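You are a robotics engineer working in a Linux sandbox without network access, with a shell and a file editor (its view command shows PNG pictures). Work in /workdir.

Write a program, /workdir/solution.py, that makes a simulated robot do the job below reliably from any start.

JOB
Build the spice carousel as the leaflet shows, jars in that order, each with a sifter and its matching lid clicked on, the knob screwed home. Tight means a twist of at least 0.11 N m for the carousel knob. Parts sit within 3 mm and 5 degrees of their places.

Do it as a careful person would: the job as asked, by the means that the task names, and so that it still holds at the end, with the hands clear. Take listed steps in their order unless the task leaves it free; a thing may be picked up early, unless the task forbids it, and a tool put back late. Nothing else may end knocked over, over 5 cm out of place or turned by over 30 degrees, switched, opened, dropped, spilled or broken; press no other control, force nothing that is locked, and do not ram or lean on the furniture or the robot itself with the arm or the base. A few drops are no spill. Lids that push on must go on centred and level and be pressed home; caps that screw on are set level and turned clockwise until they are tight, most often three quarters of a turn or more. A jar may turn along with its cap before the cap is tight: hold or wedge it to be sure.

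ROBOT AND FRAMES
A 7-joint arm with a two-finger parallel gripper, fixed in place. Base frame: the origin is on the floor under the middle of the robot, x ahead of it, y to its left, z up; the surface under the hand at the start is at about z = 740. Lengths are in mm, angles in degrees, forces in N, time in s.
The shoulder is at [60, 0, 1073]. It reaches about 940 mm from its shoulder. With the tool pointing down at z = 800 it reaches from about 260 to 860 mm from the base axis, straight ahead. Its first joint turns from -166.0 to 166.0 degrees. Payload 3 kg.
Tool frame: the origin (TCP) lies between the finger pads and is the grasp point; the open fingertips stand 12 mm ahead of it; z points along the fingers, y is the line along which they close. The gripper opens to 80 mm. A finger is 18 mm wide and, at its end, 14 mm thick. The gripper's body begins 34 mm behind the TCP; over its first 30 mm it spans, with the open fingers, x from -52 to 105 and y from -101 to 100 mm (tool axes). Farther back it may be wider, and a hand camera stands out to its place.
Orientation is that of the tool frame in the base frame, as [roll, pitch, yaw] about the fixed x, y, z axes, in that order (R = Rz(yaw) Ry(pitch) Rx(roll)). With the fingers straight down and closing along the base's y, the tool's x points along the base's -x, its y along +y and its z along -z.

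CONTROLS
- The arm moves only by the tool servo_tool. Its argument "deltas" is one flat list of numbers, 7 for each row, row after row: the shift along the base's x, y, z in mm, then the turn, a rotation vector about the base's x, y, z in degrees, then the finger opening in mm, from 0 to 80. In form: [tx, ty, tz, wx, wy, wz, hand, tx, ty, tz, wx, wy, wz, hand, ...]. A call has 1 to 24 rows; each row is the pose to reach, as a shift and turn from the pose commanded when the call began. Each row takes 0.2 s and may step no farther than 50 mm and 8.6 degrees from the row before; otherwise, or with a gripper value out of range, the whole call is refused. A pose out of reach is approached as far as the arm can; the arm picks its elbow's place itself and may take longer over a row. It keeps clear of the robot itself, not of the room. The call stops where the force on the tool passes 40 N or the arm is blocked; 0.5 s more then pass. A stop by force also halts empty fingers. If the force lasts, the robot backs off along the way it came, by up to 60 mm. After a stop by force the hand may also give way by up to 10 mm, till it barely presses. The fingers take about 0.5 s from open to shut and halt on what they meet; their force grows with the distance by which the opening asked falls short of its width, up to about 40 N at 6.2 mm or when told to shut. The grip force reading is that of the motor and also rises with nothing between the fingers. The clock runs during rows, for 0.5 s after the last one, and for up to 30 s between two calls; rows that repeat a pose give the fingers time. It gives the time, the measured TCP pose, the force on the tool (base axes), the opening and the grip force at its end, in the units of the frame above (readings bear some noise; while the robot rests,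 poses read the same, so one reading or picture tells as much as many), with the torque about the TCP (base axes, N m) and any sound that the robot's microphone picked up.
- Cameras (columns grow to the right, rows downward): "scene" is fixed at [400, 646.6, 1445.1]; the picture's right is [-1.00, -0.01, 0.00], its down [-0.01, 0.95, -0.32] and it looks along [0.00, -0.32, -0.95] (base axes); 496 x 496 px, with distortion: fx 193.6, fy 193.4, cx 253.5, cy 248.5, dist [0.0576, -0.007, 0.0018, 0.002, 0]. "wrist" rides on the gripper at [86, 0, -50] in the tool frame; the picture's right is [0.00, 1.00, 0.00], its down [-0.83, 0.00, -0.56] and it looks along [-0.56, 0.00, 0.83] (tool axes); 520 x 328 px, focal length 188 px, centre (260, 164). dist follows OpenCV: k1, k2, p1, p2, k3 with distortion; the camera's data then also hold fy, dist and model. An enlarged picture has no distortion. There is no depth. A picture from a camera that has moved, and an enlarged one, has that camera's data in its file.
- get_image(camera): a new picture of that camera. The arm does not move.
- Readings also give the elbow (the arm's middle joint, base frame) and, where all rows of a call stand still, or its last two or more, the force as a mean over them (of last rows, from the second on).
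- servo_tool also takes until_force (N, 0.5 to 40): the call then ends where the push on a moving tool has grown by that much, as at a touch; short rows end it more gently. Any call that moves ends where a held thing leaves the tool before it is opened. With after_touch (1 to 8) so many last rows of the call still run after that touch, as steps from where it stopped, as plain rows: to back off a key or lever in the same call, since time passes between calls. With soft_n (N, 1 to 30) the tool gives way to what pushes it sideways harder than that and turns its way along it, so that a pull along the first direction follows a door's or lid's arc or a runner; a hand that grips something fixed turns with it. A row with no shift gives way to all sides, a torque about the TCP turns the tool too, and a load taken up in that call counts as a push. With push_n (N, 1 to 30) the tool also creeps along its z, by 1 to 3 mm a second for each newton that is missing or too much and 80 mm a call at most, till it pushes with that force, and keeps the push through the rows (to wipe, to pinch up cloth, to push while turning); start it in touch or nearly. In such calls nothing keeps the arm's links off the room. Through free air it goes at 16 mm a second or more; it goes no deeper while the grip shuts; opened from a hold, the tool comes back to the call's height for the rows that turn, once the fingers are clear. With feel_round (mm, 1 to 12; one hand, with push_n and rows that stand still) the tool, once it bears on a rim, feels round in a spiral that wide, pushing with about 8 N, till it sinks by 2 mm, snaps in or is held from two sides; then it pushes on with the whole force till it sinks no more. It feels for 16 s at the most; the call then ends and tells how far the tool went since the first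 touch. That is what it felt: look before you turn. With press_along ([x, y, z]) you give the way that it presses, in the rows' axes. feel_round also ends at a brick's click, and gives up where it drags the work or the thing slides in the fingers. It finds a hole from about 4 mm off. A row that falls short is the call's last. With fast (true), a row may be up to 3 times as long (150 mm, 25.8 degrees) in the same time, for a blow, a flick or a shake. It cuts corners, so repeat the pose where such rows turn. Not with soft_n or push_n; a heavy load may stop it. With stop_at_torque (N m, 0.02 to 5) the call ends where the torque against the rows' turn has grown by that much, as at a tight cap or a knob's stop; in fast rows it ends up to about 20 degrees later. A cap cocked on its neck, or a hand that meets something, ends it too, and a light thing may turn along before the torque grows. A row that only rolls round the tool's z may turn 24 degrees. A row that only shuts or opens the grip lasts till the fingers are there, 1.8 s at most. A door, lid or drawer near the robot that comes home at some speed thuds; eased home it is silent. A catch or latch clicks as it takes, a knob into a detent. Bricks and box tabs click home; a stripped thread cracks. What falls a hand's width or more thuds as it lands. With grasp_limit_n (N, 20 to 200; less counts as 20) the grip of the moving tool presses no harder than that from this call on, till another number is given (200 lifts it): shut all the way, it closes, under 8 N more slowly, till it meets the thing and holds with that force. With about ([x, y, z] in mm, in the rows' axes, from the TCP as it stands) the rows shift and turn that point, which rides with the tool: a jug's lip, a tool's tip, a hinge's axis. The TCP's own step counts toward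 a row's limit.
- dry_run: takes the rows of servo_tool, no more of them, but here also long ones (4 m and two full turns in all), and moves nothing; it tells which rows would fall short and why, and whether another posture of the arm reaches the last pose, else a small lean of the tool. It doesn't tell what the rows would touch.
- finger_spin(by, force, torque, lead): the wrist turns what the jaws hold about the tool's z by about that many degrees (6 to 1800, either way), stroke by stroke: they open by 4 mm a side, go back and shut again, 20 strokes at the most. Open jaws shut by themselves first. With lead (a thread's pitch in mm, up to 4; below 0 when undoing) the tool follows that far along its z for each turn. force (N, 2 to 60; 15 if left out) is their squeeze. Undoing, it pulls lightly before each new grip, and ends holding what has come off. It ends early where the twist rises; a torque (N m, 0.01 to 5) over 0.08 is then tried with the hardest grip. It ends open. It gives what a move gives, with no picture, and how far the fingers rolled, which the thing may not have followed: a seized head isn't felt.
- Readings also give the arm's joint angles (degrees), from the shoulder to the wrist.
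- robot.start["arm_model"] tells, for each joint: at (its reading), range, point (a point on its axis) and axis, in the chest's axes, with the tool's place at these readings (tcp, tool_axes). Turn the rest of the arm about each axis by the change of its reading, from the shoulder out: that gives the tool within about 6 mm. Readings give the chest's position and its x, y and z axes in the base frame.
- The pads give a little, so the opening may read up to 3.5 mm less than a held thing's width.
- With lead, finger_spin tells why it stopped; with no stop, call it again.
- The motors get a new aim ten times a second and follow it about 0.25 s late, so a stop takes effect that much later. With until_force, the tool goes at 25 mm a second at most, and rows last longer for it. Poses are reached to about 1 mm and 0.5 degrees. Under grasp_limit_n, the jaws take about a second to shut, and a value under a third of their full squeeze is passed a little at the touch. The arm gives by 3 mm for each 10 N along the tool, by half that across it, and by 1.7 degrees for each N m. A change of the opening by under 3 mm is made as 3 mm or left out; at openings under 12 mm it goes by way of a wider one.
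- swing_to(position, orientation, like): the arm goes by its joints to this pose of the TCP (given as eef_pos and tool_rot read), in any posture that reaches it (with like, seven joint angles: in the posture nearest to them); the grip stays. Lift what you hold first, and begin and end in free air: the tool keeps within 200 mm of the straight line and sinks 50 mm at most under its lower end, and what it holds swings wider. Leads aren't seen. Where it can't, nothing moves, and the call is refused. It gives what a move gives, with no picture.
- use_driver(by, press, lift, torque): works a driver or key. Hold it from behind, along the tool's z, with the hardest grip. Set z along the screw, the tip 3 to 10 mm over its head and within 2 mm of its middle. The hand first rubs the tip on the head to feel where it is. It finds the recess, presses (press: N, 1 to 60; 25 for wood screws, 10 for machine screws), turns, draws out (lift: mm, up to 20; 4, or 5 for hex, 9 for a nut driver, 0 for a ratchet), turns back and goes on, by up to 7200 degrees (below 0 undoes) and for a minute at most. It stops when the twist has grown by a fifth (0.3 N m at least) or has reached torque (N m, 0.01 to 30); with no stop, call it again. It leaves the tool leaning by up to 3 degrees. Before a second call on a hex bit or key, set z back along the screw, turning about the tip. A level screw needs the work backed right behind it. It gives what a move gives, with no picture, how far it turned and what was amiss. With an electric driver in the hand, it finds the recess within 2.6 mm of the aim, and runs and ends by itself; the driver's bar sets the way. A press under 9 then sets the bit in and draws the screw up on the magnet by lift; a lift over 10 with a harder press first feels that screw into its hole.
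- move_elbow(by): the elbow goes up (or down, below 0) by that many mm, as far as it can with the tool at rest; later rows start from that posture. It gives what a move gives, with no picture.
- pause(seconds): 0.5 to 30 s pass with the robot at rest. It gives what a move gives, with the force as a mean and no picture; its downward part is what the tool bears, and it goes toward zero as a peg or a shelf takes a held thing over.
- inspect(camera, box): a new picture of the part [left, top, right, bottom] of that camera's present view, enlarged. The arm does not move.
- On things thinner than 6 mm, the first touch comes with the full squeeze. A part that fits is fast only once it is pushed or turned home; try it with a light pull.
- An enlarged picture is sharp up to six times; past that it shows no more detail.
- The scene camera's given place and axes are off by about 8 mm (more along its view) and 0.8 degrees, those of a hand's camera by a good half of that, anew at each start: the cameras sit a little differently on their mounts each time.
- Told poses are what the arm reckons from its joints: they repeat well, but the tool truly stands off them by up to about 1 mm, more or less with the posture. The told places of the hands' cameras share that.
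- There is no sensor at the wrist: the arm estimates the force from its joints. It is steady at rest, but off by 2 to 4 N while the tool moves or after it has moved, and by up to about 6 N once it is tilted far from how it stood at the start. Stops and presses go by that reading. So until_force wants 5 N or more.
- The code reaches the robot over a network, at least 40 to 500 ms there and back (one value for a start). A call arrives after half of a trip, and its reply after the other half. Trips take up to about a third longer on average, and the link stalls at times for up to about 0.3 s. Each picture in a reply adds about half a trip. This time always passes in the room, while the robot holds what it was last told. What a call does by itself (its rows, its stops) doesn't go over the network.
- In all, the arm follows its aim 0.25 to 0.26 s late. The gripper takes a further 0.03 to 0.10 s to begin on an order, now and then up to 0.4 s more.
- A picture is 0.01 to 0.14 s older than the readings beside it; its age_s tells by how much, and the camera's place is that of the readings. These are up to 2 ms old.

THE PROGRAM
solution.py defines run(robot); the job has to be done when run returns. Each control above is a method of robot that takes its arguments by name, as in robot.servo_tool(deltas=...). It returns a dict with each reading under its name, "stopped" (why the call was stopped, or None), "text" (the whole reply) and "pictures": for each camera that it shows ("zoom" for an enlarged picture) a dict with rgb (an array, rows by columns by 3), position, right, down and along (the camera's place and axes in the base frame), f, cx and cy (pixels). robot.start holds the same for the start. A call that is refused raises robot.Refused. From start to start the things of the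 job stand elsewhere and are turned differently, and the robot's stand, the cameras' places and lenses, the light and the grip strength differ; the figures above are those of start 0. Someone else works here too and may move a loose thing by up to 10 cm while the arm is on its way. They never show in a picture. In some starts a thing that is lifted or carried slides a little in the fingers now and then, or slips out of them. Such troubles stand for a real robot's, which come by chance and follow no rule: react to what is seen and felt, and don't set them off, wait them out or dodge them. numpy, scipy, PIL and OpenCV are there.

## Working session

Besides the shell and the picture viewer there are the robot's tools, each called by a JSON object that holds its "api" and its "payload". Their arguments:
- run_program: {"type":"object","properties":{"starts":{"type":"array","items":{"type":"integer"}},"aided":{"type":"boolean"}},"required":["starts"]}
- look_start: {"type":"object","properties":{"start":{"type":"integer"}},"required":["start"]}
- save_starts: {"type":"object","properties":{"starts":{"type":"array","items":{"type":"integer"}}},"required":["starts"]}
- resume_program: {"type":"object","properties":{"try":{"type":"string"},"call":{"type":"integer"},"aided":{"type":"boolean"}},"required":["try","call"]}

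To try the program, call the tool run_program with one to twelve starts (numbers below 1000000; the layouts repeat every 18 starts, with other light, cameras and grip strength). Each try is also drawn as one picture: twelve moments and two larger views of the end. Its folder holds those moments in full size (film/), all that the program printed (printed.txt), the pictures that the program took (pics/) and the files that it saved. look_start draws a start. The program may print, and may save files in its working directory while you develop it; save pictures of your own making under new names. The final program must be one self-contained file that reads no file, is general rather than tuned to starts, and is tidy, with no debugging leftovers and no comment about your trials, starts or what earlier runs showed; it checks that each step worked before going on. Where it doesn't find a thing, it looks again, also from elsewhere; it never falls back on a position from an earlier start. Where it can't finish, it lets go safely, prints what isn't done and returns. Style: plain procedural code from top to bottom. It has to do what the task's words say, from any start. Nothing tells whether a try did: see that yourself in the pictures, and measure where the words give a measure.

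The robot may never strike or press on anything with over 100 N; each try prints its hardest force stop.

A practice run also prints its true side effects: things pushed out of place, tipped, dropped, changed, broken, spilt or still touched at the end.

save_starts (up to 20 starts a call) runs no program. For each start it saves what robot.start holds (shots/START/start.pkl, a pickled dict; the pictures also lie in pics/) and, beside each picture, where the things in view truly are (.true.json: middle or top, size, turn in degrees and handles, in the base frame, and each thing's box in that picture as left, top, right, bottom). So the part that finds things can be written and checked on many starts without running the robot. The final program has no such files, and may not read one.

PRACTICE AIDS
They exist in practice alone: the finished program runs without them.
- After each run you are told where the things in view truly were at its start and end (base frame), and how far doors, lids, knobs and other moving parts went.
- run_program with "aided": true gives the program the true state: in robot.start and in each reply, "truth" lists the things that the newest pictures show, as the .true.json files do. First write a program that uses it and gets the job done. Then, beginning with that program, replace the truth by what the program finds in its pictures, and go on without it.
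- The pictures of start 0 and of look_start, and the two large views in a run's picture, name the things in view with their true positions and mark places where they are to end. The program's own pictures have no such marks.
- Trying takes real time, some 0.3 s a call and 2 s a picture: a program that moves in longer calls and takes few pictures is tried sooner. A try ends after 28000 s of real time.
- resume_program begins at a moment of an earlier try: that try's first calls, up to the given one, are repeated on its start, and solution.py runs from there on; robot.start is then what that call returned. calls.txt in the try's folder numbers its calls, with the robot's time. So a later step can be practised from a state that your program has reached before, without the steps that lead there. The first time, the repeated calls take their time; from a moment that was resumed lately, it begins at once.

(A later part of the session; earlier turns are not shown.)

View /workdir/runs/059_start121/film.png

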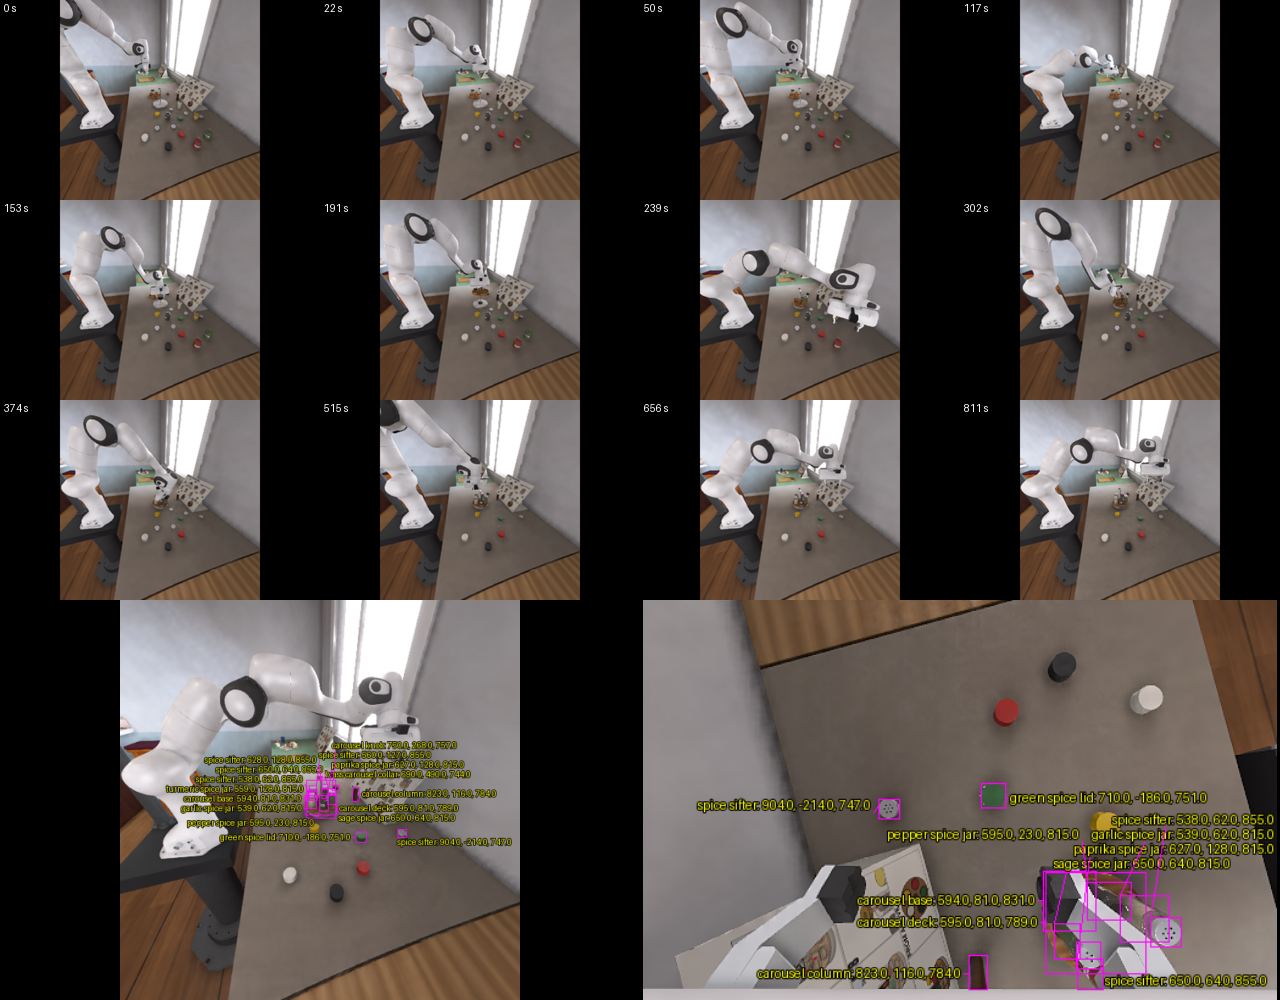

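```bash
cd /workdir && sed -n 1,460p core.py
```

```text
"""Builds the spice carousel: glide ring, deck, jars, sifters, lids, column, collar and knob."""
from contextlib import suppress

import cv2
import numpy as np
from scipy.optimize import least_squares
from scipy.spatial.transform import Rotation

TABLE = 740.0
SHOULDER = np.array([60.0, 0.0, 1073.0])
UP = np.array([0.0, 0.0, 1.0])
CLEAR = TABLE + 200
FINGERTIP = 12.0

# The leaflet's steps. Seen from above, the spices follow each other counter-clockwise.
SPICES = ("sage", "paprika", "turmeric", "garlic", "pepper")
STEPS = ["ring", "deck", *(f"{spice} {shape}" for shape in ("jar", "sifter", "lid") for spice in SPICES),
         "column", "collar", "knob"]
LEAFLET_WIDTH, LEAFLET_LENGTH, LEAFLET_SLOPE = 420.0, 330.0, 60.0

# Every part is round: (radius, height above its foot) in mm. "hulls" are convex profiles, top to
# bottom, whose outline shows. "rims" are circles that show; those that tell top from bottom count twice.
SHAPES = {
    "base": dict(rims=[], hulls=[[(82.5, 18), (85, 15.5), (85, 4)], [(3, 181.5), (4, 180), (4, 18)]]),
    "rod": dict(rims=[(3, 181.5)], hulls=[[(3, 181.5), (4, 180), (4, 166)]]),
    "ring": dict(rims=[(5.3, 10), (26, 10)], hulls=[[(26, 10), (26, 0)]]),
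    "plate": dict(rims=[(4.2, 42), (14, 42)], hulls=[[(89, 8), (89, 2.5)]]),
    "pocket": dict(rims=[(23.5, 20.1), (26.3, 20.1)], hulls=[]),
    "jar": dict(rims=[(19.2, 60), (18.3, 78.2), (15.4, 77.5), (21.9, 68), (18.5, 68.3)],
                hulls=[[(22, 67), (22, 0)], [(19.2, 60), (19.2, 4)]]),
    "sifter": dict(rims=[(1.6, 15), (17.4, 15), *[(11.8, 0)] * 2],
                   hulls=[[(17.4, 15), (18.5, 13.6), (18.5, 6.5)], [(15, 6.5), (15, 0)]]),
    "lid": dict(rims=[(22.2, 22), *[(19.7, 0)] * 2], hulls=[[(22.3, 22), (22.3, 0)]]),
    "column": dict(rims=[(5.3, 88), (13.9, 88)], hulls=[[(13.9, 88), (13.9, 0)]]),
    "collar": dict(rims=[(5.3, 9), (18, 9)], hulls=[[(18, 9), (18, 0)]]),
    "knob": dict(rims=[(4.2, 0)] * 2,
                 hulls=[[(10, 34), (16, 30.7), (19, 27), (19, 13.6), (16.2, 12)], [(10, 12), (10, 0)]]),
}
POCKET_CIRCLE = 58.0
# The tilts at which a part may come to rest after a fall, and the circles that a jar then shows.
FALLEN = dict(ring=(90,), jar=(90, 180), sifter=(62, 90, 180), lid=(90, 180), column=(90,), collar=(90,), knob=(57, 90, 180))
FALLEN_JAR_RIMS = [(19.2, 4), (19.2, 60), (18.3, 78.2)]
RADIUS = dict(base=85, rod=4, pocket=26.3, ring=26, deck=89, jar=22, sifter=18.5, lid=22.3, column=14, collar=18, knob=19)
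HEIGHT = dict(base=181.5, rod=181.5, pocket=20, ring=10, deck=42, jar=78, sifter=15, lid=22, column=88, collar=9, knob=34)

# The circle (radius, height) by which a shape is first noticed from above.
MARK = dict(base=(84, 17), deck=(89, 7), ring=(26, 9), jar=(19.2, 59), sifter=(18.5, 14), lid=(22.3, 21),
            column=(14, 87), collar=(18, 8), knob=(19, 25))
# A part's top beside the table, as log ratios: brightness, red to green, green to blue, and its
# middle to the rest of it. Brass mirrors the light in any colour.
TINT = {
    "ring": (np.nan, -0.05, -0.1, -0.8), "sifter": (0.5, -0.1, -0.1, -0.1), "column": (-0.3, 0.15, 0.05, -0.8),
    "collar": (np.nan, np.nan, np.nan, -0.8), "knob": (-0.3, 0.15, 0.05, -0.1),
    "sage jar": (-0.25, -0.3, 0.35, 0), "paprika jar": (-0.4, 0.8, 0.1, 0), "turmeric jar": (0, 0.2, 0.95, 0),
    "garlic jar": (0.45, 0, 0.05, 0), "pepper jar": (-0.6, 0, -0.05, 0),
    "sage lid": (-0.25, -0.5, 0.35, 0), "paprika lid": (-0.25, 0.9, 0, 0), "turmeric lid": (0.1, 0.05, 1.15, 0),
    "garlic lid": (0.65, -0.05, -0.05, 0), "pepper lid": (-0.5, -0.05, -0.1, 0),
}
# The share of a spice's tint that is left when it is seen through its jar.
THROUGH_GLASS = 0.62
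# The share of a part's edges that must show: to end a search, to count in one, and where it is expected.
SURE_MATCH, GOOD_MATCH, FAIR_MATCH = 0.62, 0.35, 0.27
# The time in seconds after which nothing is searched for any more.
PATIENCE = 6000

# The width between the pads, the grasp point's height above the foot, and the hand's lean. A
# leaning hand doesn't wedge thin walls in its pads, and lets the rod pass between palm and camera.
WIDTH = dict(ring=52, deck=28, jar=44, sifter=37, lid=44.6, column=28, collar=36, knob=38)
HOLD = dict(ring=13, deck=36, jar=58, sifter=18, lid=17, column=82, collar=13, knob=22)
LEAN = dict(ring=38, deck=38, jar=25, sifter=25, lid=25, column=25, collar=25, knob=0)
LOWEST_ON_ROD = TABLE + 93.5

# The height of each part's foot in the carousel, and what the part goes onto if not the rod.
SEAT = dict(rod=0, ring=18, deck=28, pocket=28, jar=36, sifter=107.5, lid=104, column=70, collar=158, knob=167.5)
ONTO = dict(jar="pocket", sifter="jar", lid="sifter")
THREAD_LENGTH, THREAD_PITCH, KNOB_TORQUE = 8.0, 1.25, 0.2

arm = {}
room = {}
things = {}


class Trouble(Exception):
    """A step didn't work."""


def shape_of(name):
    return name.split()[-1]


def heading(point):
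    return np.degrees(np.arctan2(point[1] - SHOULDER[1], point[0] - SHOULDER[0]))


def reach(point):
    return apart(point, SHOULDER)


def apart(one, other):
    return np.hypot(one[0] - other[0], one[1] - other[1])


def level(angle):
    return np.array([np.cos(np.radians(angle)), np.sin(np.radians(angle)), 0.0])


def at_height(point, z):
    return np.array([point[0], point[1], z], float)


def polar(angle, radius, z):
    return at_height(SHOULDER + radius * level(angle), z)


def circle(count):
    return np.array([level(angle) for angle in np.arange(count) * 360 / count])


def attitude(yaw, lean):
    """Tool axes with the camera looking toward yaw; a positive lean swings the camera side up."""
    return Rotation.from_euler("yz", [lean, yaw], degrees=True).as_matrix() @ np.diag([-1.0, 1.0, -1.0])


def upright(foot, spin=0.0):
    """A pose is the foot's x, y, z, the tilt about x and y, and the spin about the part's own axis."""
    return np.array([*foot, 0.0, 0.0, spin])


def resting(shape, spot, tilt, direction):
    """The pose of a part on the table with its middle over a spot and its top tilted toward a direction."""
    if not tilt:
        return upright(at_height(spot, TABLE))
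    sine, cosine = np.sin(np.radians(tilt)), np.cos(np.radians(tilt))
    lowest = min(z * cosine - r * abs(sine) for r, z in np.vstack([*SHAPES[shape]["hulls"], SHAPES[shape]["rims"]]))
    foot = at_height(spot, TABLE - lowest) - level(direction) * sine * HEIGHT[shape] / 2
    return np.r_[foot, tilt * level(direction + 90)[:2], 0]


def tilt_of(pose):
    return np.hypot(pose[3], pose[4])


def direction_of(pose):
    return np.degrees(np.arctan2(-pose[3], pose[4]))


def turn_of(pose):
    return (Rotation.from_rotvec([pose[3], pose[4], 0], degrees=True)
            * Rotation.from_euler("z", pose[5], degrees=True)).as_matrix()


def on_axis(pose, height):
    return pose[:3] + turn_of(pose)[:, 2] * height


def hoops(shape, pose, margin=0.0):
    """Points round a part's foot and top, on a cylinder that holds it."""
    ring = circle(12) * (RADIUS[shape] + margin)
    return pose[:3] + np.vstack([ring + UP * 160 * (shape == "rod"), ring + UP * HEIGHT[shape]]) @ turn_of(pose).T


# ---------------------------------------------------------------- choosing a posture

def linkage(angles):
    """The joints' points and axes and the tool's place and axes at these joint angles."""
    model = arm["model"]
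    turn, offset, points, axes = np.eye(3), np.array(arm["reply"]["chest position"], float), [], []
    for point, axis, change in zip(model["point"], model["axis"], np.radians(angles - model["at"])):
        points.append(turn @ point + offset)
        axes.append(turn @ axis)
        step = cv2.Rodrigues(axes[-1] * change)[0]
        turn, offset = step @ turn, step @ (offset - points[-1]) + points[-1]
    return np.array(points), np.array(axes), turn @ model["tcp"] + offset, turn @ np.transpose(model["tool_axes"])


def posture(tcp, yaw, lean):
    """The linkage that reaches a pose with the elbow up and no joint near its end, or None."""
    angles = np.array([heading(tcp), 20.0, 0.0, 115.0, 0.0, 45.0, heading(tcp) - yaw])
    goal = attitude(yaw, lean)
    low, high = np.transpose(arm["model"]["range"])
    for _ in range(40):
        points, axes, place, tool = linkage(angles)
        miss = np.r_[tcp - place, 300 * cv2.Rodrigues(goal @ tool.T)[0].ravel()]
        if np.linalg.norm(miss) < 0.5:
            inside = (angles > low + 5).all() and (angles < high - 5).all() and angles[3] > 33 and abs(angles[4]) < 115
            return (points, axes) if inside else None
        jacobian = np.hstack([np.cross(axes, place - points), 300 * axes]).T
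        change = np.degrees(np.linalg.solve(jacobian.T @ jacobian + 30 * np.eye(7), jacobian.T @ miss))
        angles += change / max(1.0, np.abs(change).max() / 15)
    return None


def block(xs, ys, zs, radius=0.0):
    return np.array([(x, y, z, radius) for x in xs for y in ys for z in zs], float)


def hand_balls(tcp, yaw, lean, opening):
    """The fingers, palm, camera and wrist as balls (x, y, z, radius), too close together for the rod to pass."""
    gap, palm = opening / 2, np.linspace(-93, 93, 14)
    balls = np.vstack([
        block((-9, 0, 9), (-gap - 14, -gap, gap, gap + 14), (-8, FINGERTIP)),
        block((-10, 0, 10), (-gap - 26, gap + 26), (-28,)),
        block((-11, 0, 11), palm, (-44,), 9),
        block((-12, 12), palm, (-60, -76), 11),
        block((-15, 15), palm, (-94, -112), 12),
        block((-44, -32), (-9, 9), (-57, -73, -89), 9),
        block((35, 50, 65, 80), (0,), (-84,), 10),
        *(block((x,), (-11, 0, 11), (z,), 5) for x, z in ((80, -71), (91, -65), (101, -60), (109, -71), (117, -82))),
        block((0,), (0,), (-150, -205), 50),
        block((0,), (-65, 65), (-150,), 35)])
    balls[:, :3] = balls[:, :3] @ attitude(yaw, lean).T + tcp
    return balls


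def least_height(lean):
    """How far the leaning hand reaches below the tool's point."""
    balls = hand_balls(np.zeros(3), 0, lean, 0)
    return float((balls[:, 3] - balls[:, 2]).max())


def forearm_balls(points, axes):
    line = np.linspace(points[4], points[3], 10)
    centres = np.vstack([line[:5] + side * axes[5] for side in (-75, 0, 75)] + [line[5:]])
    return np.column_stack([centres, np.full(len(centres), 57.0)])


def posts_of(*without):
    """The known things as upright posts (x, y, radius, top)."""
    posts = []
    for name, pose in things.items():
        shape = shape_of(name)
        tiers = dict(base=[(85, 18), (4, 181.5)], deck=[(89, 20), (14, 42)]).get(shape, [(RADIUS[shape], HEIGHT[shape])])
        if name in without:
            continue
        if tilt_of(pose):
            top = hoops(shape, pose)[:, 2].max()
            posts += [(*on_axis(pose, z)[:2], RADIUS[shape], top) for z in np.linspace(0, HEIGHT[shape], 4)]
        else:
            posts += [(pose[0], pose[1], radius, pose[2] + z) for radius, z in tiers]
    return np.reshape(posts, (-1, 4))


def leaflet_axes(facing):
    """Across the leaflet, up its slope, and out of its face."""
    slope = level(facing) * np.cos(np.radians(LEAFLET_SLOPE)) + UP * np.sin(np.radians(LEAFLET_SLOPE))
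    return np.array([level(facing + 90), slope, np.cross(slope, level(facing + 90))])


def clearance(balls, posts):
    """The least gap between balls and posts or the leaflet."""
    aside = np.linalg.norm(balls[:, None, :2] - posts[:, :2], axis=2) - posts[:, 2]
    above = balls[:, 2:3] - posts[:, 3]
    gaps = np.hypot(np.maximum(aside, 0), np.maximum(above, 0)) + np.minimum(np.maximum(aside, above), 0)
    gaps = gaps.min(1, initial=np.inf)
    if room["leaflet"]:
        foot, axes = room["leaflet"]
        across, up, front = axes @ (balls[:, :3] - foot).T
        out = np.array([np.abs(across) - LEAFLET_WIDTH / 2, up - LEAFLET_LENGTH, front]) - 5
        gaps = np.minimum(gaps, np.linalg.norm(np.maximum(out, 0), axis=0) + np.minimum(out.max(0), 0))
    return float((gaps - balls[:, 3]).min())


def choose_yaw(point, lean, opening, posts, aside=0.0, beyond=0.0, enough=18.0, only=None):
    """The yaw that keeps hand and forearm clear at a point, or aside of it along the jaws. Gives gap and yaw.

    The arm must also reach high above that place, and high above a place that far beyond it. The
    forearm's gap counts for less, since the arm picks its elbow's place itself.
    """
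    options = []
    turns = np.arange(-105, 203, 7.5) if only is None else np.array([(only - heading(point) + 130) % 360 - 130])
    for yaw in heading(point) + turns:
        tcp = point + aside * level(yaw + 90)
        gap = min(clearance(hand_balls(tcp, yaw, lean, opening), posts), enough)
        options.append((gap - 0.005 * abs(yaw - arm["yaw"]), gap, yaw, tcp))
    best = -10.0, -np.inf, None
    for worth, gap, yaw, tcp in sorted(options, key=lambda option: -option[0]):
        if worth <= best[0]:
            break
        links, high = posture(tcp, yaw, lean), at_height(tcp, max(CLEAR + 70, tcp[2]))
        if links and all(posture(high + far * level(yaw), yaw, lean) for far in {0.0, beyond}):
            loss = max(0.0, gap - clearance(forearm_balls(*links), posts) / 3)
            if worth - loss > best[0]:
                best = worth - loss, gap - loss, yaw
    return best[1:]


# ---------------------------------------------------------------- moving

def take(reply):
    """Keeps the readings of a reply."""
    axes = Rotation.from_euler("xyz", reply["tool_rot"], degrees=True).as_matrix()
    tcp = np.array(reply["eef_pos"], float)
    turn = (np.degrees(np.arctan2(-axes[0, 1], axes[1, 1])) - heading(tcp) + 135) % 360 - 135
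    yaw = heading(tcp) + turn
    arm.update(reply=reply, tcp=tcp, axes=axes, yaw=yaw, lean=-np.degrees(np.arcsin(axes[:, 2] @ level(yaw))))
    arm["snapped"] = arm["snapped"] or "snap" in reply["text"]
    return reply


def between(start, goal):
    """Poses (tcp, yaw, lean) from start to goal, swinging round the shoulder."""
    a, b = (np.array([heading(p), reach(p), p[2], yaw, lean]) for p, yaw, lean in (start, goal))
    change = np.abs(b - a)
    length = np.linalg.norm([np.radians(change[0]) * max(a[1], b[1]), change[1], change[2]])
    count = int(np.ceil(max(length / 42, np.hypot(change[3], change[4]) / 7.8)))
    return [(polar(*c[:3]), c[3], c[4]) for c in np.linspace(a, b, count + 1)[1:]]


def follow(robot, *goals):
    """Moves through free air along poses."""
    poses, last = [], (arm["tcp"], arm["yaw"], arm["lean"])
    for goal in goals:
        poses += between(last, goal)
        last = goal
    poses.append(last)
    for first in range(0, len(poses), 22):
        chunk, rows = poses[first:first + 22], []
        for tcp, yaw, lean in chunk:
            turn = Rotation.from_matrix(attitude(yaw, lean) @ arm["axes"].T).as_rotvec(degrees=True)
            rows += [*(tcp - arm["tcp"]), *turn, arm["grip"]]
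        reply = take(robot.servo_tool(deltas=[float(v) for v in rows]))
        if reply["stopped"] or np.linalg.norm(arm["tcp"] - chunk[-1][0]) > 12:
            raise Trouble(f"the move ended early ({reply['stopped'] or 'out of reach'})")


def is_twisted():
    return abs(arm["reply"]["joint angles"][2]) > 85


def untwist(robot):
    """Swings the upper arm back where it has rolled over. With the elbow above the shoulder, the tool hardly moves."""
    yaw, lean = arm["yaw"], arm["lean"]

    def steepness(place):
        links = posture(place, yaw, lean)
        return links[1][2] @ UP if links else 0.0

    tcp = max((polar(heading(arm["tcp"]), radius, TABLE + 320) for radius in range(400, 701, 20)), key=steepness)
    follow(robot, (aloft(arm["tcp"]), yaw, lean), (tcp, yaw, lean))
    reply = take(robot.move_elbow(by=300))
    with suppress(robot.Refused):
        take(robot.swing_to(position=reply["eef_pos"], orientation=reply["tool_rot"],
                            like=[float(heading(tcp)), 0, 0, *reply["joint angles"][3:]]))


def aloft(tcp):
    """The place above this one where the hand and its load pass over everything on the table."""
    return at_height(tcp, max(tcp[2], CLEAR + max(15, np.linalg.norm(foot_offset()) if arm["load"] else 0)))


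def cross(robot, tcp, yaw, lean):
    """Goes up, and across to above a pose, clear of the leaflet."""
    first, last, inward = (aloft(arm["tcp"]), arm["yaw"], arm["lean"]), (aloft(tcp), yaw, lean), []
    if not all(posture(*pose) and clearance(hand_balls(*pose, 80), np.zeros((0, 4))) > 40 for pose in between(first, last)):
        inward = [(polar(heading(p), np.clip(reach(p), 480, 640), p[2]), turn, np.clip(slant, 0, 38))
                  for p, turn, slant in (first, last)]
    follow(robot, first, *inward, last)
    if abs(arm["reply"]["joint angles"][2]) > 25:
        take(robot.move_elbow(by=150))


def travel(robot, tcp, yaw, lean):
    """Goes up, across and down, and arrives with the elbow up."""
    try:
        cross(robot, tcp, yaw, lean)
    except Trouble:
        if arm["reply"]["stopped"] or not is_twisted():
            raise
    if is_twisted():
        untwist(robot)
        cross(robot, tcp, yaw, lean)
    if np.linalg.norm(tcp - arm["tcp"]) > 2:
        follow(robot, (tcp, yaw, lean))


def shift(robot, by, step=40.0, rest=1, **options):
    """A straight move from where the tool is."""
    count = int(np.clip(np.ceil(np.linalg.norm(by) / step), 1, 24 - rest))
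    parts = [*np.linspace(0, 1, count + 1)[1:], *[1.0] * rest]
    rows = [float(v) for part in parts for v in (*(by * part), 0, 0, 0, arm["grip"])]
    return take(robot.servo_tool(deltas=rows, **options))


def touch_down(robot, z, step=2.0, force=7):
    """Lowers the tool to height z or until it bears on something. Gives how far it stays above z."""
    shift(robot, UP * (z - arm["tcp"][2]), step, until_force=force)
    return arm["tcp"][2] - z


def rise(robot):
    shift(robot, UP * max(CLEAR + 15 - arm["tcp"][2], 40), step=30)


def set_grip(robot, opening):
    arm["grip"] = float(opening)
    shift(robot, np.zeros(3), rest=2)


# ---------------------------------------------------------------- seeing

def make_view(picture, distance=np.inf):
    """A picture with its edges: for each pixel the doubled angle of the edge, as long as the edge is distinct."""
    blur = np.clip(0.45 * picture["f"] / distance, 0.9, 1.8)
    smooth = cv2.GaussianBlur(np.sqrt(picture["rgb"].astype(np.float32)), (0, 0), blur)
    gx, gy = (cv2.Sobel(smooth, cv2.CV_32F, *order, scale=0.125) for order in ((1, 0), (0, 1)))
    xx, yy, xy = (gx * gx).sum(2), (gy * gy).sum(2), (gx * gy).sum(2)
    noise = max(float(np.percentile(xx + yy, 30)), 1.6e-4 / blur ** 2)
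    axes = Rotation.from_matrix(np.column_stack([picture[key] for key in ("right", "down", "along")])).as_matrix()
    return dict(rgb=picture["rgb"], smooth=smooth, grain=np.sqrt(noise),
                field=np.dstack([xx - yy, 2 * xy]) / (xx + yy + 12 * noise)[..., None],
                place=np.array(picture["position"], float), axes=axes, f=picture["f"],
                centre=np.array([picture["cx"], picture["cy"]]), size=np.array(picture["rgb"].shape[1::-1]),
                tcp=arm["tcp"], tool=arm["axes"], opening=arm["reply"]["opening"])


def camera_of(view, error=None):
    """Place, axes and focal length, corrected by the error of the camera's mount."""
    error = arm["camera error"] if error is None else error
    axes = view["axes"] @ Rotation.from_rotvec(error[3:6], degrees=True).as_matrix()
    return view["place"] + view["axes"] @ error[:3], axes, view["f"] * (1 + error[6] / 100)


def project(view, points, error=None):
    place, axes, f = camera_of(view, error)
    local = (points - place) @ axes
    return view["centre"] + f * local[..., :2] / np.maximum(local[..., 2:], 1.0)


def sample(image, pixels):
    grid = (pixels - 0.5).astype(np.float32)
    rows = grid.reshape(-1, grid.shape[-2], 2)
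    values = cv2.remap(image, rows, None, cv2.INTER_LINEAR, borderMode=cv2.BORDER_REPLICATE)
    return values.reshape(*grid.shape[:-1], -1)


def in_frame(view, pixels):
    return ((pixels > 3) & (pixels < view["size"] - 3)).all(-1)


def in_sight(view, points):
    """Which points lie in the picture and not behind a finger."""
    seen = in_frame(view, project(view, points))
    eye = (camera_of(view)[0] - view["tcp"]) @ view["tool"]
    rays = (points - view["tcp"]) @ view["tool"] - eye
    for side in (-10.0, 0.0, 10.0):
        part = (side - eye[0]) / np.where(np.abs(rays[..., 0]) > 1e-3, rays[..., 0], 1e-3)
        hit = eye + part[..., None] * rays
        out = np.abs(hit[..., 1]) - view["opening"] / 2 - np.clip(-hit[..., 2] - 12, 0, 12) * 0.5
        seen &= ~((part > 0) & (part < 1.1) & (hit[..., 2] < 13) & (out > -1.5) & (out < 24))
    return seen


def enlarge(robot, box, distance=np.inf):
    return make_view(robot.inspect(camera="wrist", box=[float(v) for v in box])["pictures"]["zoom"], distance)


def look(robot, shape, pose, margin):
    """A picture of the hand's camera, enlarged on a part and a margin round it."""
    points = hoops(shape, pose, margin)
    points = np.vstack([points, points + turn_of(pose)[:, 2] * 3, points - turn_of(pose)[:, 2] * 3])
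```

```bash
cd /workdir && tail -90 runs/059_start121/calls.txt | cut -c1-220; ls runs/059_start121/pics | tail -30
```

```text
232 469.9 s servo_tool
233 471.9 s servo_tool
234 473.2 s servo_tool
235 475.7 s servo_tool
236 477.7 s servo_tool
237 479.4 s servo_tool
238 481.6 s servo_tool
239 482.0 s inspect
240 487.7 s servo_tool
241 489.4 s servo_tool
242 489.9 s inspect
243 491.7 s servo_tool
244 492.2 s inspect
245 494.6 s servo_tool
246 496.3 s servo_tool
247 497.8 s servo_tool
248 501.8 s servo_tool
249 502.2 s inspect
250 503.7 s inspect
251 505.2 s servo_tool
252 507.1 s servo_tool
253 508.5 s servo_tool
254 511.1 s servo_tool
255 512.8 s servo_tool
256 514.6 s servo_tool
257 516.3 s servo_tool
258 516.7 s inspect
259 536.8 s servo_tool
260 538.3 s servo_tool
261 543.7 s servo_tool
262 545.6 s servo_tool
263 546.0 s inspect
264 550.7 s servo_tool
265 551.1 s inspect
266 570.7 s servo_tool
267 571.1 s inspect
268 574.5 s servo_tool
269 574.9 s inspect
270 578.4 s servo_tool
271 578.9 s inspect
272 599.0 s servo_tool
273 600.5 s servo_tool
274 603.1 s servo_tool
275 603.5 s inspect
276 608.1 s servo_tool
277 608.6 s inspect
278 627.9 s servo_tool
279 628.3 s inspect
280 631.6 s servo_tool
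281 632.0 s inspect
282 635.5 s servo_tool
283 635.9 s inspect
284 656.3 s servo_tool
285 657.9 s servo_tool
286 660.8 s servo_tool
287 661.2 s inspect
288 666.0 s servo_tool
289 666.4 s inspect
290 685.9 s servo_tool
291 686.3 s inspect
292 690.0 s servo_tool
293 690.4 s inspect
294 694.0 s servo_tool
295 694.4 s inspect
296 714.3 s servo_tool
297 715.9 s servo_tool
298 718.5 s servo_tool
299 719.0 s inspect
300 723.8 s servo_tool
301 724.2 s inspect
302 743.6 s servo_tool
303 744.0 s inspect
304 747.4 s servo_tool
305 747.8 s inspect
306 752.2 s servo_tool
307 752.6 s inspect
308 771.9 s servo_tool
309 773.4 s servo_tool
310 775.9 s servo_tool
311 776.3 s inspect
312 780.8 s servo_tool
313 781.2 s inspect
314 798.9 s servo_tool
315 799.3 s inspect
316 802.5 s servo_tool
317 802.9 s inspect
318 806.1 s servo_tool
319 806.5 s inspect
320 809.6 s servo_tool
321 811.2 s servo_tool
331_zoom.json
331_zoom.png
333_zoom.json
333_zoom.png
335_zoom.json
335_zoom.png
337_zoom.json
337_zoom.png
340_zoom.json
340_zoom.png
344_zoom.json
344_zoom.png
346_zoom.json
346_zoom.png
349_zoom.json
349_zoom.png
351_zoom.json
351_zoom.png
353_zoom.json
353_zoom.png
357_zoom.json
357_zoom.png
359_zoom.json
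359_zoom.png
362_zoom.json
362_zoom.png
364_zoom.json
364_zoom.png
366_zoom.json
366_zoom.png
```

```bash
cd /workdir && sed -n 460,900p core.py
```

```text
    points = np.vstack([points, points + turn_of(pose)[:, 2] * 3, points - turn_of(pose)[:, 2] * 3])
    lens, size = arm["lens"], arm["lens"]["size"]
    eye = arm["tcp"] + arm["axes"] @ lens["place"]
    pixels = project(dict(lens, place=eye, axes=arm["axes"] @ lens["axes"]), points)
    low, high = np.clip(pixels.min(0), 0, size), np.clip(pixels.max(0), 0, size)
    half = np.clip(((high - low) / size).max(), 1 / 6, 1) * size / 2
    if half[0] > 0.48 * size[0]:
        return make_view(robot.get_image(camera="wrist")["pictures"]["wrist"])
    middle = np.clip((low + high) / 2, half, size - half)
    return enlarge(robot, [*(middle - half), *(middle + half)], np.linalg.norm(points.mean(0) - eye))


def hidden(shape, points, eye):
    """Which points of a part lie behind its own body, in its own frame. Of a jar, only the spice hides anything."""
    rays = (eye - points) / np.linalg.norm(eye - points, axis=1)[:, None]
    path = points[:, None] + rays[:, None] * np.arange(1.0, 30.0)[:, None]
    behind = np.zeros(len(points), bool)
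    for hull in SHAPES[shape]["hulls"][dict(jar=1, base=2).get(shape, 0):]:
        radii, heights = np.transpose(hull[::-1])
        behind |= (np.linalg.norm(path[..., :2], axis=2) < np.interp(path[..., 2], heights, radii, 0, 0) - 0.6).any(1)
    return behind


def outline(shape, eye, fallen=False):
    """Points and tangents of the edges that a part shows to an eye, in its own frame; the deck with its load."""
    if shape == "deck":
        middles = [("plate", np.zeros(3))]
        for spice, middle in zip(SPICES, POCKET_CIRCLE * circle(5)):
            top = shape_of((["pocket"] + [name for name in room["mounted"] if spice in name])[-1])
            middles.append((top, middle + UP * (SEAT[top] - SEAT["deck"])))
        pieces = [(middle, *outline(piece, eye - middle)) for piece, middle in middles]
        return np.vstack([middle + points for middle, points, _ in pieces]), np.vstack([piece[2] for piece in pieces])
    points, tangents = [], []
    for r, z in FALLEN_JAR_RIMS if fallen and shape == "jar" else SHAPES[shape]["rims"]:
        ring = circle(int(12 + 1.5 * r))
        points.append(r * ring + UP * z)
        tangents.append(np.cross(UP, ring))
    for hull in SHAPES[shape]["hulls"]:
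        steps = np.diff(hull, axis=0)
        normals = np.vstack([(0, 1), np.column_stack([-steps[:, 1], steps[:, 0]]), (0, -1)])
        for k, (r, z) in enumerate(hull):
            ring = circle(int(20 + 1.5 * r))
            ray = eye - r * ring - UP * z
            above, below = ((ray * (n[0] * ring + n[1] * UP)).sum(1) > 0 for n in normals[k:k + 2])
            points.append((r * ring + UP * z)[above != below])
            tangents.append(np.cross(UP, ring)[above != below])
        for (r, z), (dr, dz), n in zip(hull, steps, normals[1:]):
            cosine = (n[0] * r - n[1] * (eye[2] - z)) / (n[0] * np.hypot(*eye[:2]) + 1e-9)
            if abs(cosine) < 1:
                slant = np.hypot(*eye[:2]) / np.linalg.norm(eye - UP * z)
                count = int(np.clip(np.hypot(dr, dz) * slant / 2, 1, 32 if fallen else 16))
                parts = (np.arange(count)[:, None] + 0.5) / count
                for sign in (-1, 1):
                    out = level(np.degrees(np.arctan2(eye[1], eye[0]) + sign * np.arccos(cosine)))
                    points.append((r + parts * dr) * out + (z + parts * dz) * UP)
                    tangents.append(np.tile(dr * out + dz * UP, (count, 1)) / np.hypot(dr, dz))
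    points, tangents = np.vstack(points), np.vstack(tangents)
    end_on = np.abs(((eye - points) * tangents).sum(1)) > 0.8 * np.linalg.norm(eye - points, axis=1)
    shown = ~hidden(shape, points, eye) & ~(end_on & fallen)
    return points[shown], tangents[shown]


def normals_of(view, points, tangents):
    along = project(view, points + 0.1 * tangents) - project(view, points)
    return along[:, ::-1] * (1, -1) / (np.linalg.norm(along, axis=1)[:, None] + 1e-9)


def edges_of(view, shape, pose):
    """The part's edge points in sight: in its own frame, in the picture, and their normals there."""
    turn = turn_of(pose)
    own, tangents = outline(shape, (camera_of(view)[0] - pose[:3]) @ turn, tilt_of(pose) > 40)
    points = own @ turn.T + pose[:3]
    seen = in_sight(view, points)
    return own[seen], project(view, points)[seen], normals_of(view, points, tangents @ turn.T)[seen]


def agreement(view, pixels, normals):
    """For each point, from -1 to 1: is there an edge that runs the expected way?"""
    doubled = np.stack([normals[..., 0] ** 2 - normals[..., 1] ** 2, 2 * normals[..., 0] * normals[..., 1]], -1)
    return (sample(view["field"], pixels) * doubled).sum(-1) * in_frame(view, pixels)


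def match(view, shape, pose):
    _, pixels, normals = edges_of(view, shape, pose)
    return float(agreement(view, pixels, normals).mean()) if len(pixels) > 12 else 0.0


def scan(view, shape, pose, span, step, directions=np.eye(3)[:2], every=1):
    """The best score among poses shifted on a grid, and that pose."""
    own, _, normals = (part[::every] for part in edges_of(view, shape, pose))
    if len(own) < 12:
        return 0.0, pose
    ticks = np.arange(-np.ceil(span / step), np.ceil(span / step) + 1) * step
    shifts = np.stack(np.meshgrid(ticks, ticks), -1).reshape(-1, 2) @ directions
    scores = agreement(view, project(view, own @ turn_of(pose).T + pose[:3] + shifts[:, None]), normals).mean(1)
    return float(scores.max()), pose + np.r_[shifts[scores.argmax()], 0, 0, 0]


def best_of(results):
    return max(results, key=lambda result: result[0])


def nearest_edges(view, shape, pose, window):
    """Pairs each edge point of the part with the strongest step across it."""
    own, pixels, normals = edges_of(view, shape, pose)
    if len(own) < 12:
        return own, pixels, normals, np.zeros(len(own))
    offsets = np.arange(-window - 0.75, window + 0.76, 0.125)
    profile = sample(view["smooth"], pixels[:, None] + normals[:, None] * offsets[:, None])
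    steps, offsets = np.linalg.norm(profile[:, 12:] - profile[:, :-12], axis=2) / 1.5, offsets[6:-6]
    strongest, peak = steps.max(1), offsets[steps.argmax(1)]
    near = np.clip(steps - 0.85 * strongest[:, None], 0, None) * (np.abs(offsets - peak[:, None]) < 1.5)
    found = pixels + normals * ((near * offsets).sum(1) / (near.sum(1) + 1e-9))[:, None]
    weights = strongest / (strongest + 5 * view["grain"]) * np.clip(agreement(view, found, normals), 0, 1)
    return own, found, normals, weights * (np.abs(peak) < window - 0.1)


def misses(view, pose, pairs, error=None):
    own, found, normals, weights = pairs
    return weights * ((project(view, own @ turn_of(pose).T + pose[:3], error) - found) * normals).sum(1)


def refine(view, shape, pose, slack, windows=(3, 2, 1.5)):
    """Fits the pose to the edges; slack says how far each of its numbers may be off. Gives score and pose."""
    ways = np.diag(np.array(slack, float))[np.array(slack) > 0]
    change = np.zeros(len(ways))
    for window in windows:
        pairs = nearest_edges(view, shape, pose + change @ ways, window)
        change = least_squares(lambda c: np.r_[c, misses(view, pose + c @ ways, pairs)],
                               change, loss="soft_l1", f_scale=0.3, max_nfev=15).x
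    return match(view, shape, pose + change @ ways), pose + change @ ways


def locate(view, shape, pose, span):
    """Finds a part whose height is known, within span of a guess. Gives score and pose."""
    pixel = np.linalg.norm(on_axis(pose, HEIGHT[shape]) - view["place"]) / view["f"]
    step = max(1.5 * pixel, span / 45)
    pose = scan(view, "plate" if shape == "deck" else shape, pose, span, step)[1]
    spins = np.arange(-36, 36, 1.5) if shape == "deck" else [0]
    pose = best_of(scan(view, shape, pose + upright(np.zeros(3), spin), 2 * step, 0.7 * pixel) for spin in spins)[1]
    play = 6 * (0 < tilt_of(pose) < 150)
    return refine(view, shape, pose, [20, 20, 0, play, play, 10 * (shape == "deck")])


def tone(view, points, share=1.0):
    """The usual colour of the darker share of these points, in logs: brightness, red to green, green to blue."""
    colours = sample(view["rgb"], project(view, points))
    darker = colours[np.argsort(colours.sum(1))[:int(share * len(colours))]]
    red, green, blue = np.log(np.median(darker, axis=0) + 4.0)
    return np.array([(red + green + blue) / 3, red - green, green - blue])


def likeness(view, name, pose):
    """From 0 to 1: are the colours at this pose those of the part, standing on the base's table?"""
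    shape = shape_of(name)
    if shape in ("base", "deck"):
        return 1.0
    tint = np.array(TINT.get(name) or TINT[shape])
    top, middle = (tone(view, pose[:3] + UP * MARK[shape][1] + radius * circle(24)) for radius in (9, 2.5))
    table = tone(view, at_height(pose, TABLE) + (RADIUS[shape] + 22) * circle(24))
    if tilt_of(pose):
        axis = np.linspace(on_axis(pose, 6), on_axis(pose, MARK[shape][1] - 3), 24)
        width, share, left = (9, 0.5, [THROUGH_GLASS] * 3) if shape == "jar" else (5, 1.0, [np.nan, 1, 1])
        top = tone(view, np.vstack([axis + offset for offset in width * circle(8)]), share)
        tint *= (*left, np.nan)
    off = np.r_[(top - table - tint[:3]) / ((0.5, 0.15, 0.2) + np.abs(tint[:3]) * (0, 0.4, 0.4)),
                (max(middle[0] - top[0], -0.8) - tint[3]) / 0.55, (table - room["table tone"])[1:] / 0.19]
    return 1 / (1 + np.nansum(off ** 4))


# ---------------------------------------------------------------- finding the parts

def hover(robot, angle, radius):
    """Holds the camera over a place, or as near it as the arm gets, looking straight down."""
    arm["grip"] = 80.0
    eye = polar(angle, np.clip(radius, 480, 740), TABLE + 400)
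    travel(robot, eye - attitude(angle + 90, 34) @ arm["lens"]["place"], angle + 90, 34)


def overlook(robot, angle):
    """A view of the table in this direction, with the fingers out of the picture."""
    hover(robot, angle, 630)
    return enlarge(robot, np.tile(arm["lens"]["size"], 2) * (0.177, 0.03, 0.823, 0.676))


def circle_scores(view, shape):
    """How well the shape's mark fits round each pixel of a view straight down."""
    radius, height = MARK[shape]
    size = radius * view["f"] / (view["place"][2] - TABLE - height)
    span = np.arange(-int(size) - 3, int(size) + 4)
    offsets = span[None, :] + 1j * span[:, None] + 1e-9
    band = np.exp(-0.5 * (np.abs(offsets) - size) ** 2)
    kernel = band * (offsets / np.abs(offsets)) ** 2 / band.sum()
    return sum(cv2.filter2D(view["field"][..., k], -1, part, borderType=cv2.BORDER_CONSTANT)
               for k, part in enumerate((kernel.real, kernel.imag)))


def is_free(pose, shape, names):
    """Is the pose clear of the known things, apart from those named?"""
    if tilt_of(pose):
        return clearance(np.array([[*on_axis(pose, HEIGHT[shape] / 2), 12]]), posts_of(*names)) > 0
    return clearance(np.array([[*pose[:3], RADIUS[shape]]]), posts_of(*names)) > -8


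def candidates(views, shape):
    """Places on the table where the views agree on the shape's mark, the best first."""
    eyes = np.array([view["place"][:2] for view in views])
    xs, ys = (np.arange(low - 380, high + 380, 2.0) for low, high in zip(eyes.min(0), eyes.max(0)))
    grid = np.stack([*np.meshgrid(xs, ys), np.full((len(ys), len(xs)), TABLE + MARK[shape][1])], -1)
    total, seen = 0.0, 0.4
    for view in views:
        pixels = project(view, grid)
        inside = in_frame(view, pixels)
        total, seen = total + inside * sample(circle_scores(view, shape), pixels)[..., 0], seen + inside
    scores = total / seen * (np.abs(np.linalg.norm(grid[..., :2] - SHOULDER[:2], axis=2) - 610) < 340)
    peaks = (scores == cv2.dilate(scores, np.ones((15, 15)))) & (scores > 0.15)
    return [upright(at_height(point, TABLE)) for point in grid[peaks][np.argsort(-scores[peaks])]]


def sightings(views, names):
    """Where the views seem to show these parts standing: (score, name, pose), the best first."""
    options = []
    for shape in sorted({shape_of(name) for name in names}):
        guesses = [guess for guess in candidates(views, shape) if is_free(guess, shape, names)]
        for guess in guesses[:4 if RADIUS[shape] > 50 else 45]:
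            body = guess[:3] + np.vstack([circle(8) * RADIUS[shape] + UP * z for z in (0, MARK[shape][1])])
            whole = [view for view in views if in_frame(view, project(view, body)).mean() > 0.8]
            whole = sorted(whole, key=lambda view: apart(view["place"], guess))[:2]
            if not whole:
                continue
            pose = locate(whole[0], shape, guess, 6)[1]
            fits = [(*scan(view, shape, pose, 3, 0.75), view) for view in whole]
            for name in [name for name in names if shape_of(name) == shape]:
                scores = [score * likeness(view, name, seen) for score, seen, view in fits]
                options.append(((max(scores) + np.mean(scores)) / 2, name, pose))
    return sorted(options, key=lambda option: -option[0])


def fallen_poses(shape, spot):
    return [resting(shape, spot, tilt, direction) for tilt in FALLEN.get(shape, ())
            for direction in (range(0, 360, 6) if tilt < 180 else [0])]


def astray(view, name):
    """This part, and the loose ones that a view doesn't show where they were."""
    loose = [other for other in STEPS if other in things and other not in room["mounted"]]
    return [name] + [other for other in loose if scan(view, shape_of(other), things[other], 3, 0.75)[0] < 0.2]


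def runs_on(view, shape, pose):
    """Does a lying part's pose fit as well some way off? Then it fits a long line, such as the table's edge."""
    size = max(2 * RADIUS[shape], HEIGHT[shape])
    moved = [pose + upright(0.75 * size * level(direction_of(pose) + turn)) for turn in (0, 90, 180, 270)]
    return 0 < tilt_of(pose) < 150 and any(
        scan(view, shape, other, 2, 0.5)[0] > 0.8 * match(view, shape, pose) for other in moved)


def suspects(view, name):
    """The likeliest few places of a part in a view straight down, whether it stands or has fallen over."""
    shape, angle, gone = shape_of(name), heading(view["place"]), astray(view, name)
    tiles = [polar(angle, radius, TABLE) + side * level(angle + 90) for radius in range(375, 900, 120) for side in (-60, 60)]
    fits = [scan(view, shape, pose, 60, 2, every=3) for tile in tiles for pose in fallen_poses(shape, tile)]
    fits = sorted(fits, key=lambda fit: -fit[0])[:150]
    fits = [(score * likeness(view, name, pose), pose) for score, pose in fits if is_free(pose, shape, gone)]
    fits += [(score, pose) for score, _, pose in sightings([view], [name])]
    spots = []
    for score, pose in sorted(fits, key=lambda fit: -fit[0]):
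        middle = on_axis(pose, HEIGHT[shape] / 2)
        new = all(apart(middle, spot) > max(15, HEIGHT[shape] / 3) for spot in spots)
        if score > 0.17 and len(spots) < 3 and new and not runs_on(view, shape, pose):
            spots.append(middle)
    return spots


def evidence(view, shape, pose):
    """How many of a pose's edge points really are edges.

    A lying jar's ends differ by the glints on its neck. A knob's outline is nearly that of a ball: in
    doubt it stands upright, and upside down it shows its dark bore.
    """
    edges = (nearest_edges(view, shape, pose, 3)[3] - 0.15).sum()
    if shape == "jar" and 0 < tilt_of(pose) < 150:
        neck = pose[:3] + np.vstack([17 * circle(24) + UP * z for z in (72, 75, 78)]) @ turn_of(pose).T
        return edges + 80 * (np.linalg.norm(sample(view["field"], project(view, neck)), axis=1).mean() - 0.5)
    if shape == "knob" and tilt_of(pose) > 150:
        bore, neck = (tone(view, pose[:3] + radius * circle(24))[0] for radius in (2.5, 7))
        return edges + (20 if bore < neck - 0.4 else -20)
    return edges + (tilt_of(pose) == 0) * (22 if shape == "knob" else 5)


def examine(robot, name, spot):
    """Enlarges a spot and tries each way in which the part may rest there. Gives score and pose."""
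    shape, pose = shape_of(name), upright(at_height(spot, TABLE))
    span = 32 if HEIGHT[shape] > 50 else 14
    view = look(robot, shape, pose, span + 12)
    rough = [scan(view, shape, guess, span, max(0.7, span / 32), every=2) for guess in fallen_poses(shape, spot)]
    rough = [fit for fit in rough if tilt_of(fit[1]) > 150] + sorted(rough, key=lambda fit: -fit[0])[:12]
    fits = [locate(view, shape, pose, span)] + [locate(view, shape, guess, 3) for _, guess in rough]
    pose = best_of(fits)[1]
    if 0 < tilt_of(pose) < 150:
        fits.append(locate(view, shape, resting(shape, on_axis(pose, HEIGHT[shape] / 2), 90, direction_of(pose) + 180), 16))
    score, pose = max(fits, key=lambda fit: evidence(view, shape, fit[1]))
    sight, gone = np.linspace(on_axis(pose, HEIGHT[shape] / 2), view["place"], 50), astray(view, name)
    unhidden = clearance(np.column_stack([sight, np.zeros(50)]), posts_of(*gone)) > 0
    possible = unhidden and is_free(pose, shape, gone) and not runs_on(view, shape, pose)
    return score * likeness(view, name, pose) * possible, pose


def hunt(robot, name, first):
    """Looks for one part with enlarged pictures, ever farther from the first direction."""
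    low, high = max(min(room["headings"]) - 30, -150), min(max(room["headings"]) + 30, 150)
    angles = [angle for angle in first + np.arange(-300, 301, 12) if low <= angle <= high]
    best = 0.0, None
    for angle in sorted(angles, key=lambda angle: abs(angle - first)):
        if best[0] > SURE_MATCH - 0.2 * (shape_of(name) == "jar") or arm["reply"]["time"] > PATIENCE:
            break
        for spot in suspects(overlook(robot, angle), name):
            hover(robot, (2 * heading(spot) + angle) / 3, reach(spot))
            best = best_of([best, examine(robot, name, spot)])
    if best[0] < FAIR_MATCH:
        raise Trouble(f"not found: {name}")
    things[name] = best[1]


def find(robot, names, views):
    """Adds the parts to the known things. The best matches choose first; for the rest it looks anew."""
    options = sightings(views, names)
    for score, name, pose in options:
        if score > GOOD_MATCH and name not in things and is_free(pose, shape_of(name), []):
            things[name] = pose
    for name in [name for name in names if name not in things]:
        hints = [heading(pose) for _, other, pose in options if other == name and is_free(pose, shape_of(name), [])]
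        hunt(robot, name, hints[0] if hints else np.mean(room["headings"]))


def look_into_lid(robot, name):
    """Tells the ends of a lid that lies on its side apart, by a look along its axis."""
    middle = on_axis(things[name], HEIGHT["lid"] / 2)
    for lean, turn in [(lean, turn) for lean in (0, -20) for turn in (0, 180)]:
        gap, yaw = choose_yaw(middle + UP * 110, lean, 80, posts_of(name), only=direction_of(things[name]) + turn)
        if gap > 5:
            travel(robot, middle + UP * 110, yaw, lean)
            score, pose = examine(robot, name, middle)
            if score > GOOD_MATCH:
                things[name] = pose
                return


def find_again(robot, name):
    """Finds a part that has been moved or has fallen."""
    hunt(robot, name, heading(things[name]))
    if shape_of(name) == "lid" and 0 < tilt_of(things[name]) < 150:
        look_into_lid(robot, name)


def find_leaflet(robot):
    """Fits the frame lines of the leaflet that stands behind the base. Gives its lower edge's middle and its axes."""
    half = LEAFLET_WIDTH / 2
    lines = [(across, up, 1, 0) for up in (0, 96, 183) for across in np.linspace(-half, half, 24)]
    for across, low, high in ((-half, 0, 270), (half, 0, 270), (-102, 8, 183), (51, 8, 96), (0, 96, 183), (102, 96, 183)):
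        lines += [(across, up, 0, 1) for up in np.arange(low + 4, high, 10)]
    lines = np.array(lines)
    for turn in (0, -18, 18):
        angle = heading(things["base"]) + turn
        travel(robot, polar(angle, 540, TABLE + 280), angle, 0)
        view = make_view(robot.get_image(camera="wrist")["pictures"]["wrist"])
        shifts = np.stack(np.meshgrid(np.arange(730, 980, 3), np.arange(-200, 201, 4)), -1).reshape(-1, 2)
        feet = at_height(SHOULDER, TABLE) + shifts @ [level(angle), level(angle + 90)]
        fits = []
        for facing in angle + np.arange(-36, 36.1, 1.5):
            points, tangents = (part @ leaflet_axes(facing)[:2] for part in (lines[:, :2], lines[:, 2:]))
            normals = normals_of(view, points + feet.mean(0), tangents)
            scores = agreement(view, project(view, points + feet[:, None]), normals).mean(1)
            fits.append((scores.max(), feet[scores.argmax()], facing))
        score, foot, facing = best_of(fits)
        if score > 0.27:
            return foot, leaflet_axes(facing)
    raise Trouble("not found: leaflet")


def view_deck_all_round(robot):
    """Views of the deck from several sides and heights, each with the deck's pose in it."""
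    deck, views = things["deck"], []
    for turn, lean, height in ((0, 15, 390), (-80, 0, 310), (80, 25, 290), (170, 35, 320), (170, 10, 390)):
        yaw = heading(deck) + turn
        for lean in (lean, lean - 10, lean - 20):
            eye = at_height(deck, TABLE + height) - level(yaw) * height * np.tan(np.radians(30 - lean))
            tcp = eye - attitude(yaw, lean) @ arm["lens"]["place"]
            tcp = polar(heading(tcp), np.clip(reach(tcp), 360, 700), max(tcp[2], CLEAR + 15))
            if posture(tcp, yaw, lean) and -110 < yaw - heading(tcp) < 200:
                travel(robot, tcp, yaw, lean)
                view = look(robot, "deck", deck, 25)
                views.append((view, locate(view, "deck", deck, 22)[1]))
                break
    return views


def fit_camera(views, poses):
    """Finds the error of the camera's mount with which all views of the deck agree. Gives the deck's pose.

    The error along the view is searched first, since it changes how large the deck seems.
    """
    def scans(depth):
        arm["camera error"] = np.array([0, 0, depth, 0, 0, 0, 0], float)
        return [scan(view, "deck", pose, 10, 0.8, every=2) for view, pose in zip(views, poses)]

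    rough = scans(max(range(-21, 22, 3), key=lambda depth: sum(score for score, _ in scans(depth))))
    poses = [locate(view, "deck", pose, 3)[1] for view, (_, pose) in zip(views, rough)]
    fit = np.r_[arm["camera error"], np.mean(poses, axis=0)[[0, 1, 5]]]
    for window in (2, 2.5, 1.5, 1.5, 1.5):
        pairs = [nearest_edges(view, "deck", pose, window) for view, pose in zip(views, poses)]
        fit = least_squares(
            lambda x: np.concatenate([x[:7] / (4, 4, 4, 0.5, 0.5, 0.5, 0.5)] + [
                misses(view, upright([*x[7:9], TABLE], x[9]), pair, x[:7]) for view, pair in zip(views, pairs)]),
            fit, loss="soft_l1", f_scale=0.3).x
        arm["camera error"] = fit[:7]
        poses = [upright([*fit[7:9], TABLE], fit[9])] * len(views)
    return poses[0]


def calibrate(robot):
    """Measures the error of the camera's mount on the deck, anew if the deck has been moved meanwhile."""
    for _ in range(3):
        views, poses = zip(*view_deck_all_round(robot))
        deck = fit_camera(views, poses)
        if min(match(view, "deck", deck) for view in views) > GOOD_MATCH:
            things["deck"] = deck
            return
        arm["camera error"] = np.zeros(7)
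        find_again(robot, "deck")
    raise Trouble("the views of the deck don't agree")


def survey(robot):
    """Finds the base, the leaflet and all parts, round the place that the scene camera looks at."""
    scene = robot.start["pictures"]["scene"]
    place, along = np.array(scene["position"]), np.array(scene["along"])
    aim = heading(place + along * (TABLE - place[2]) / along[2])
    side = -1 if heading(arm["tcp"]) > aim else 1
    room["headings"] = list(aim + side * np.arange(-75, 76, 15))
    views = [overlook(robot, angle) for angle in room["headings"]]
```

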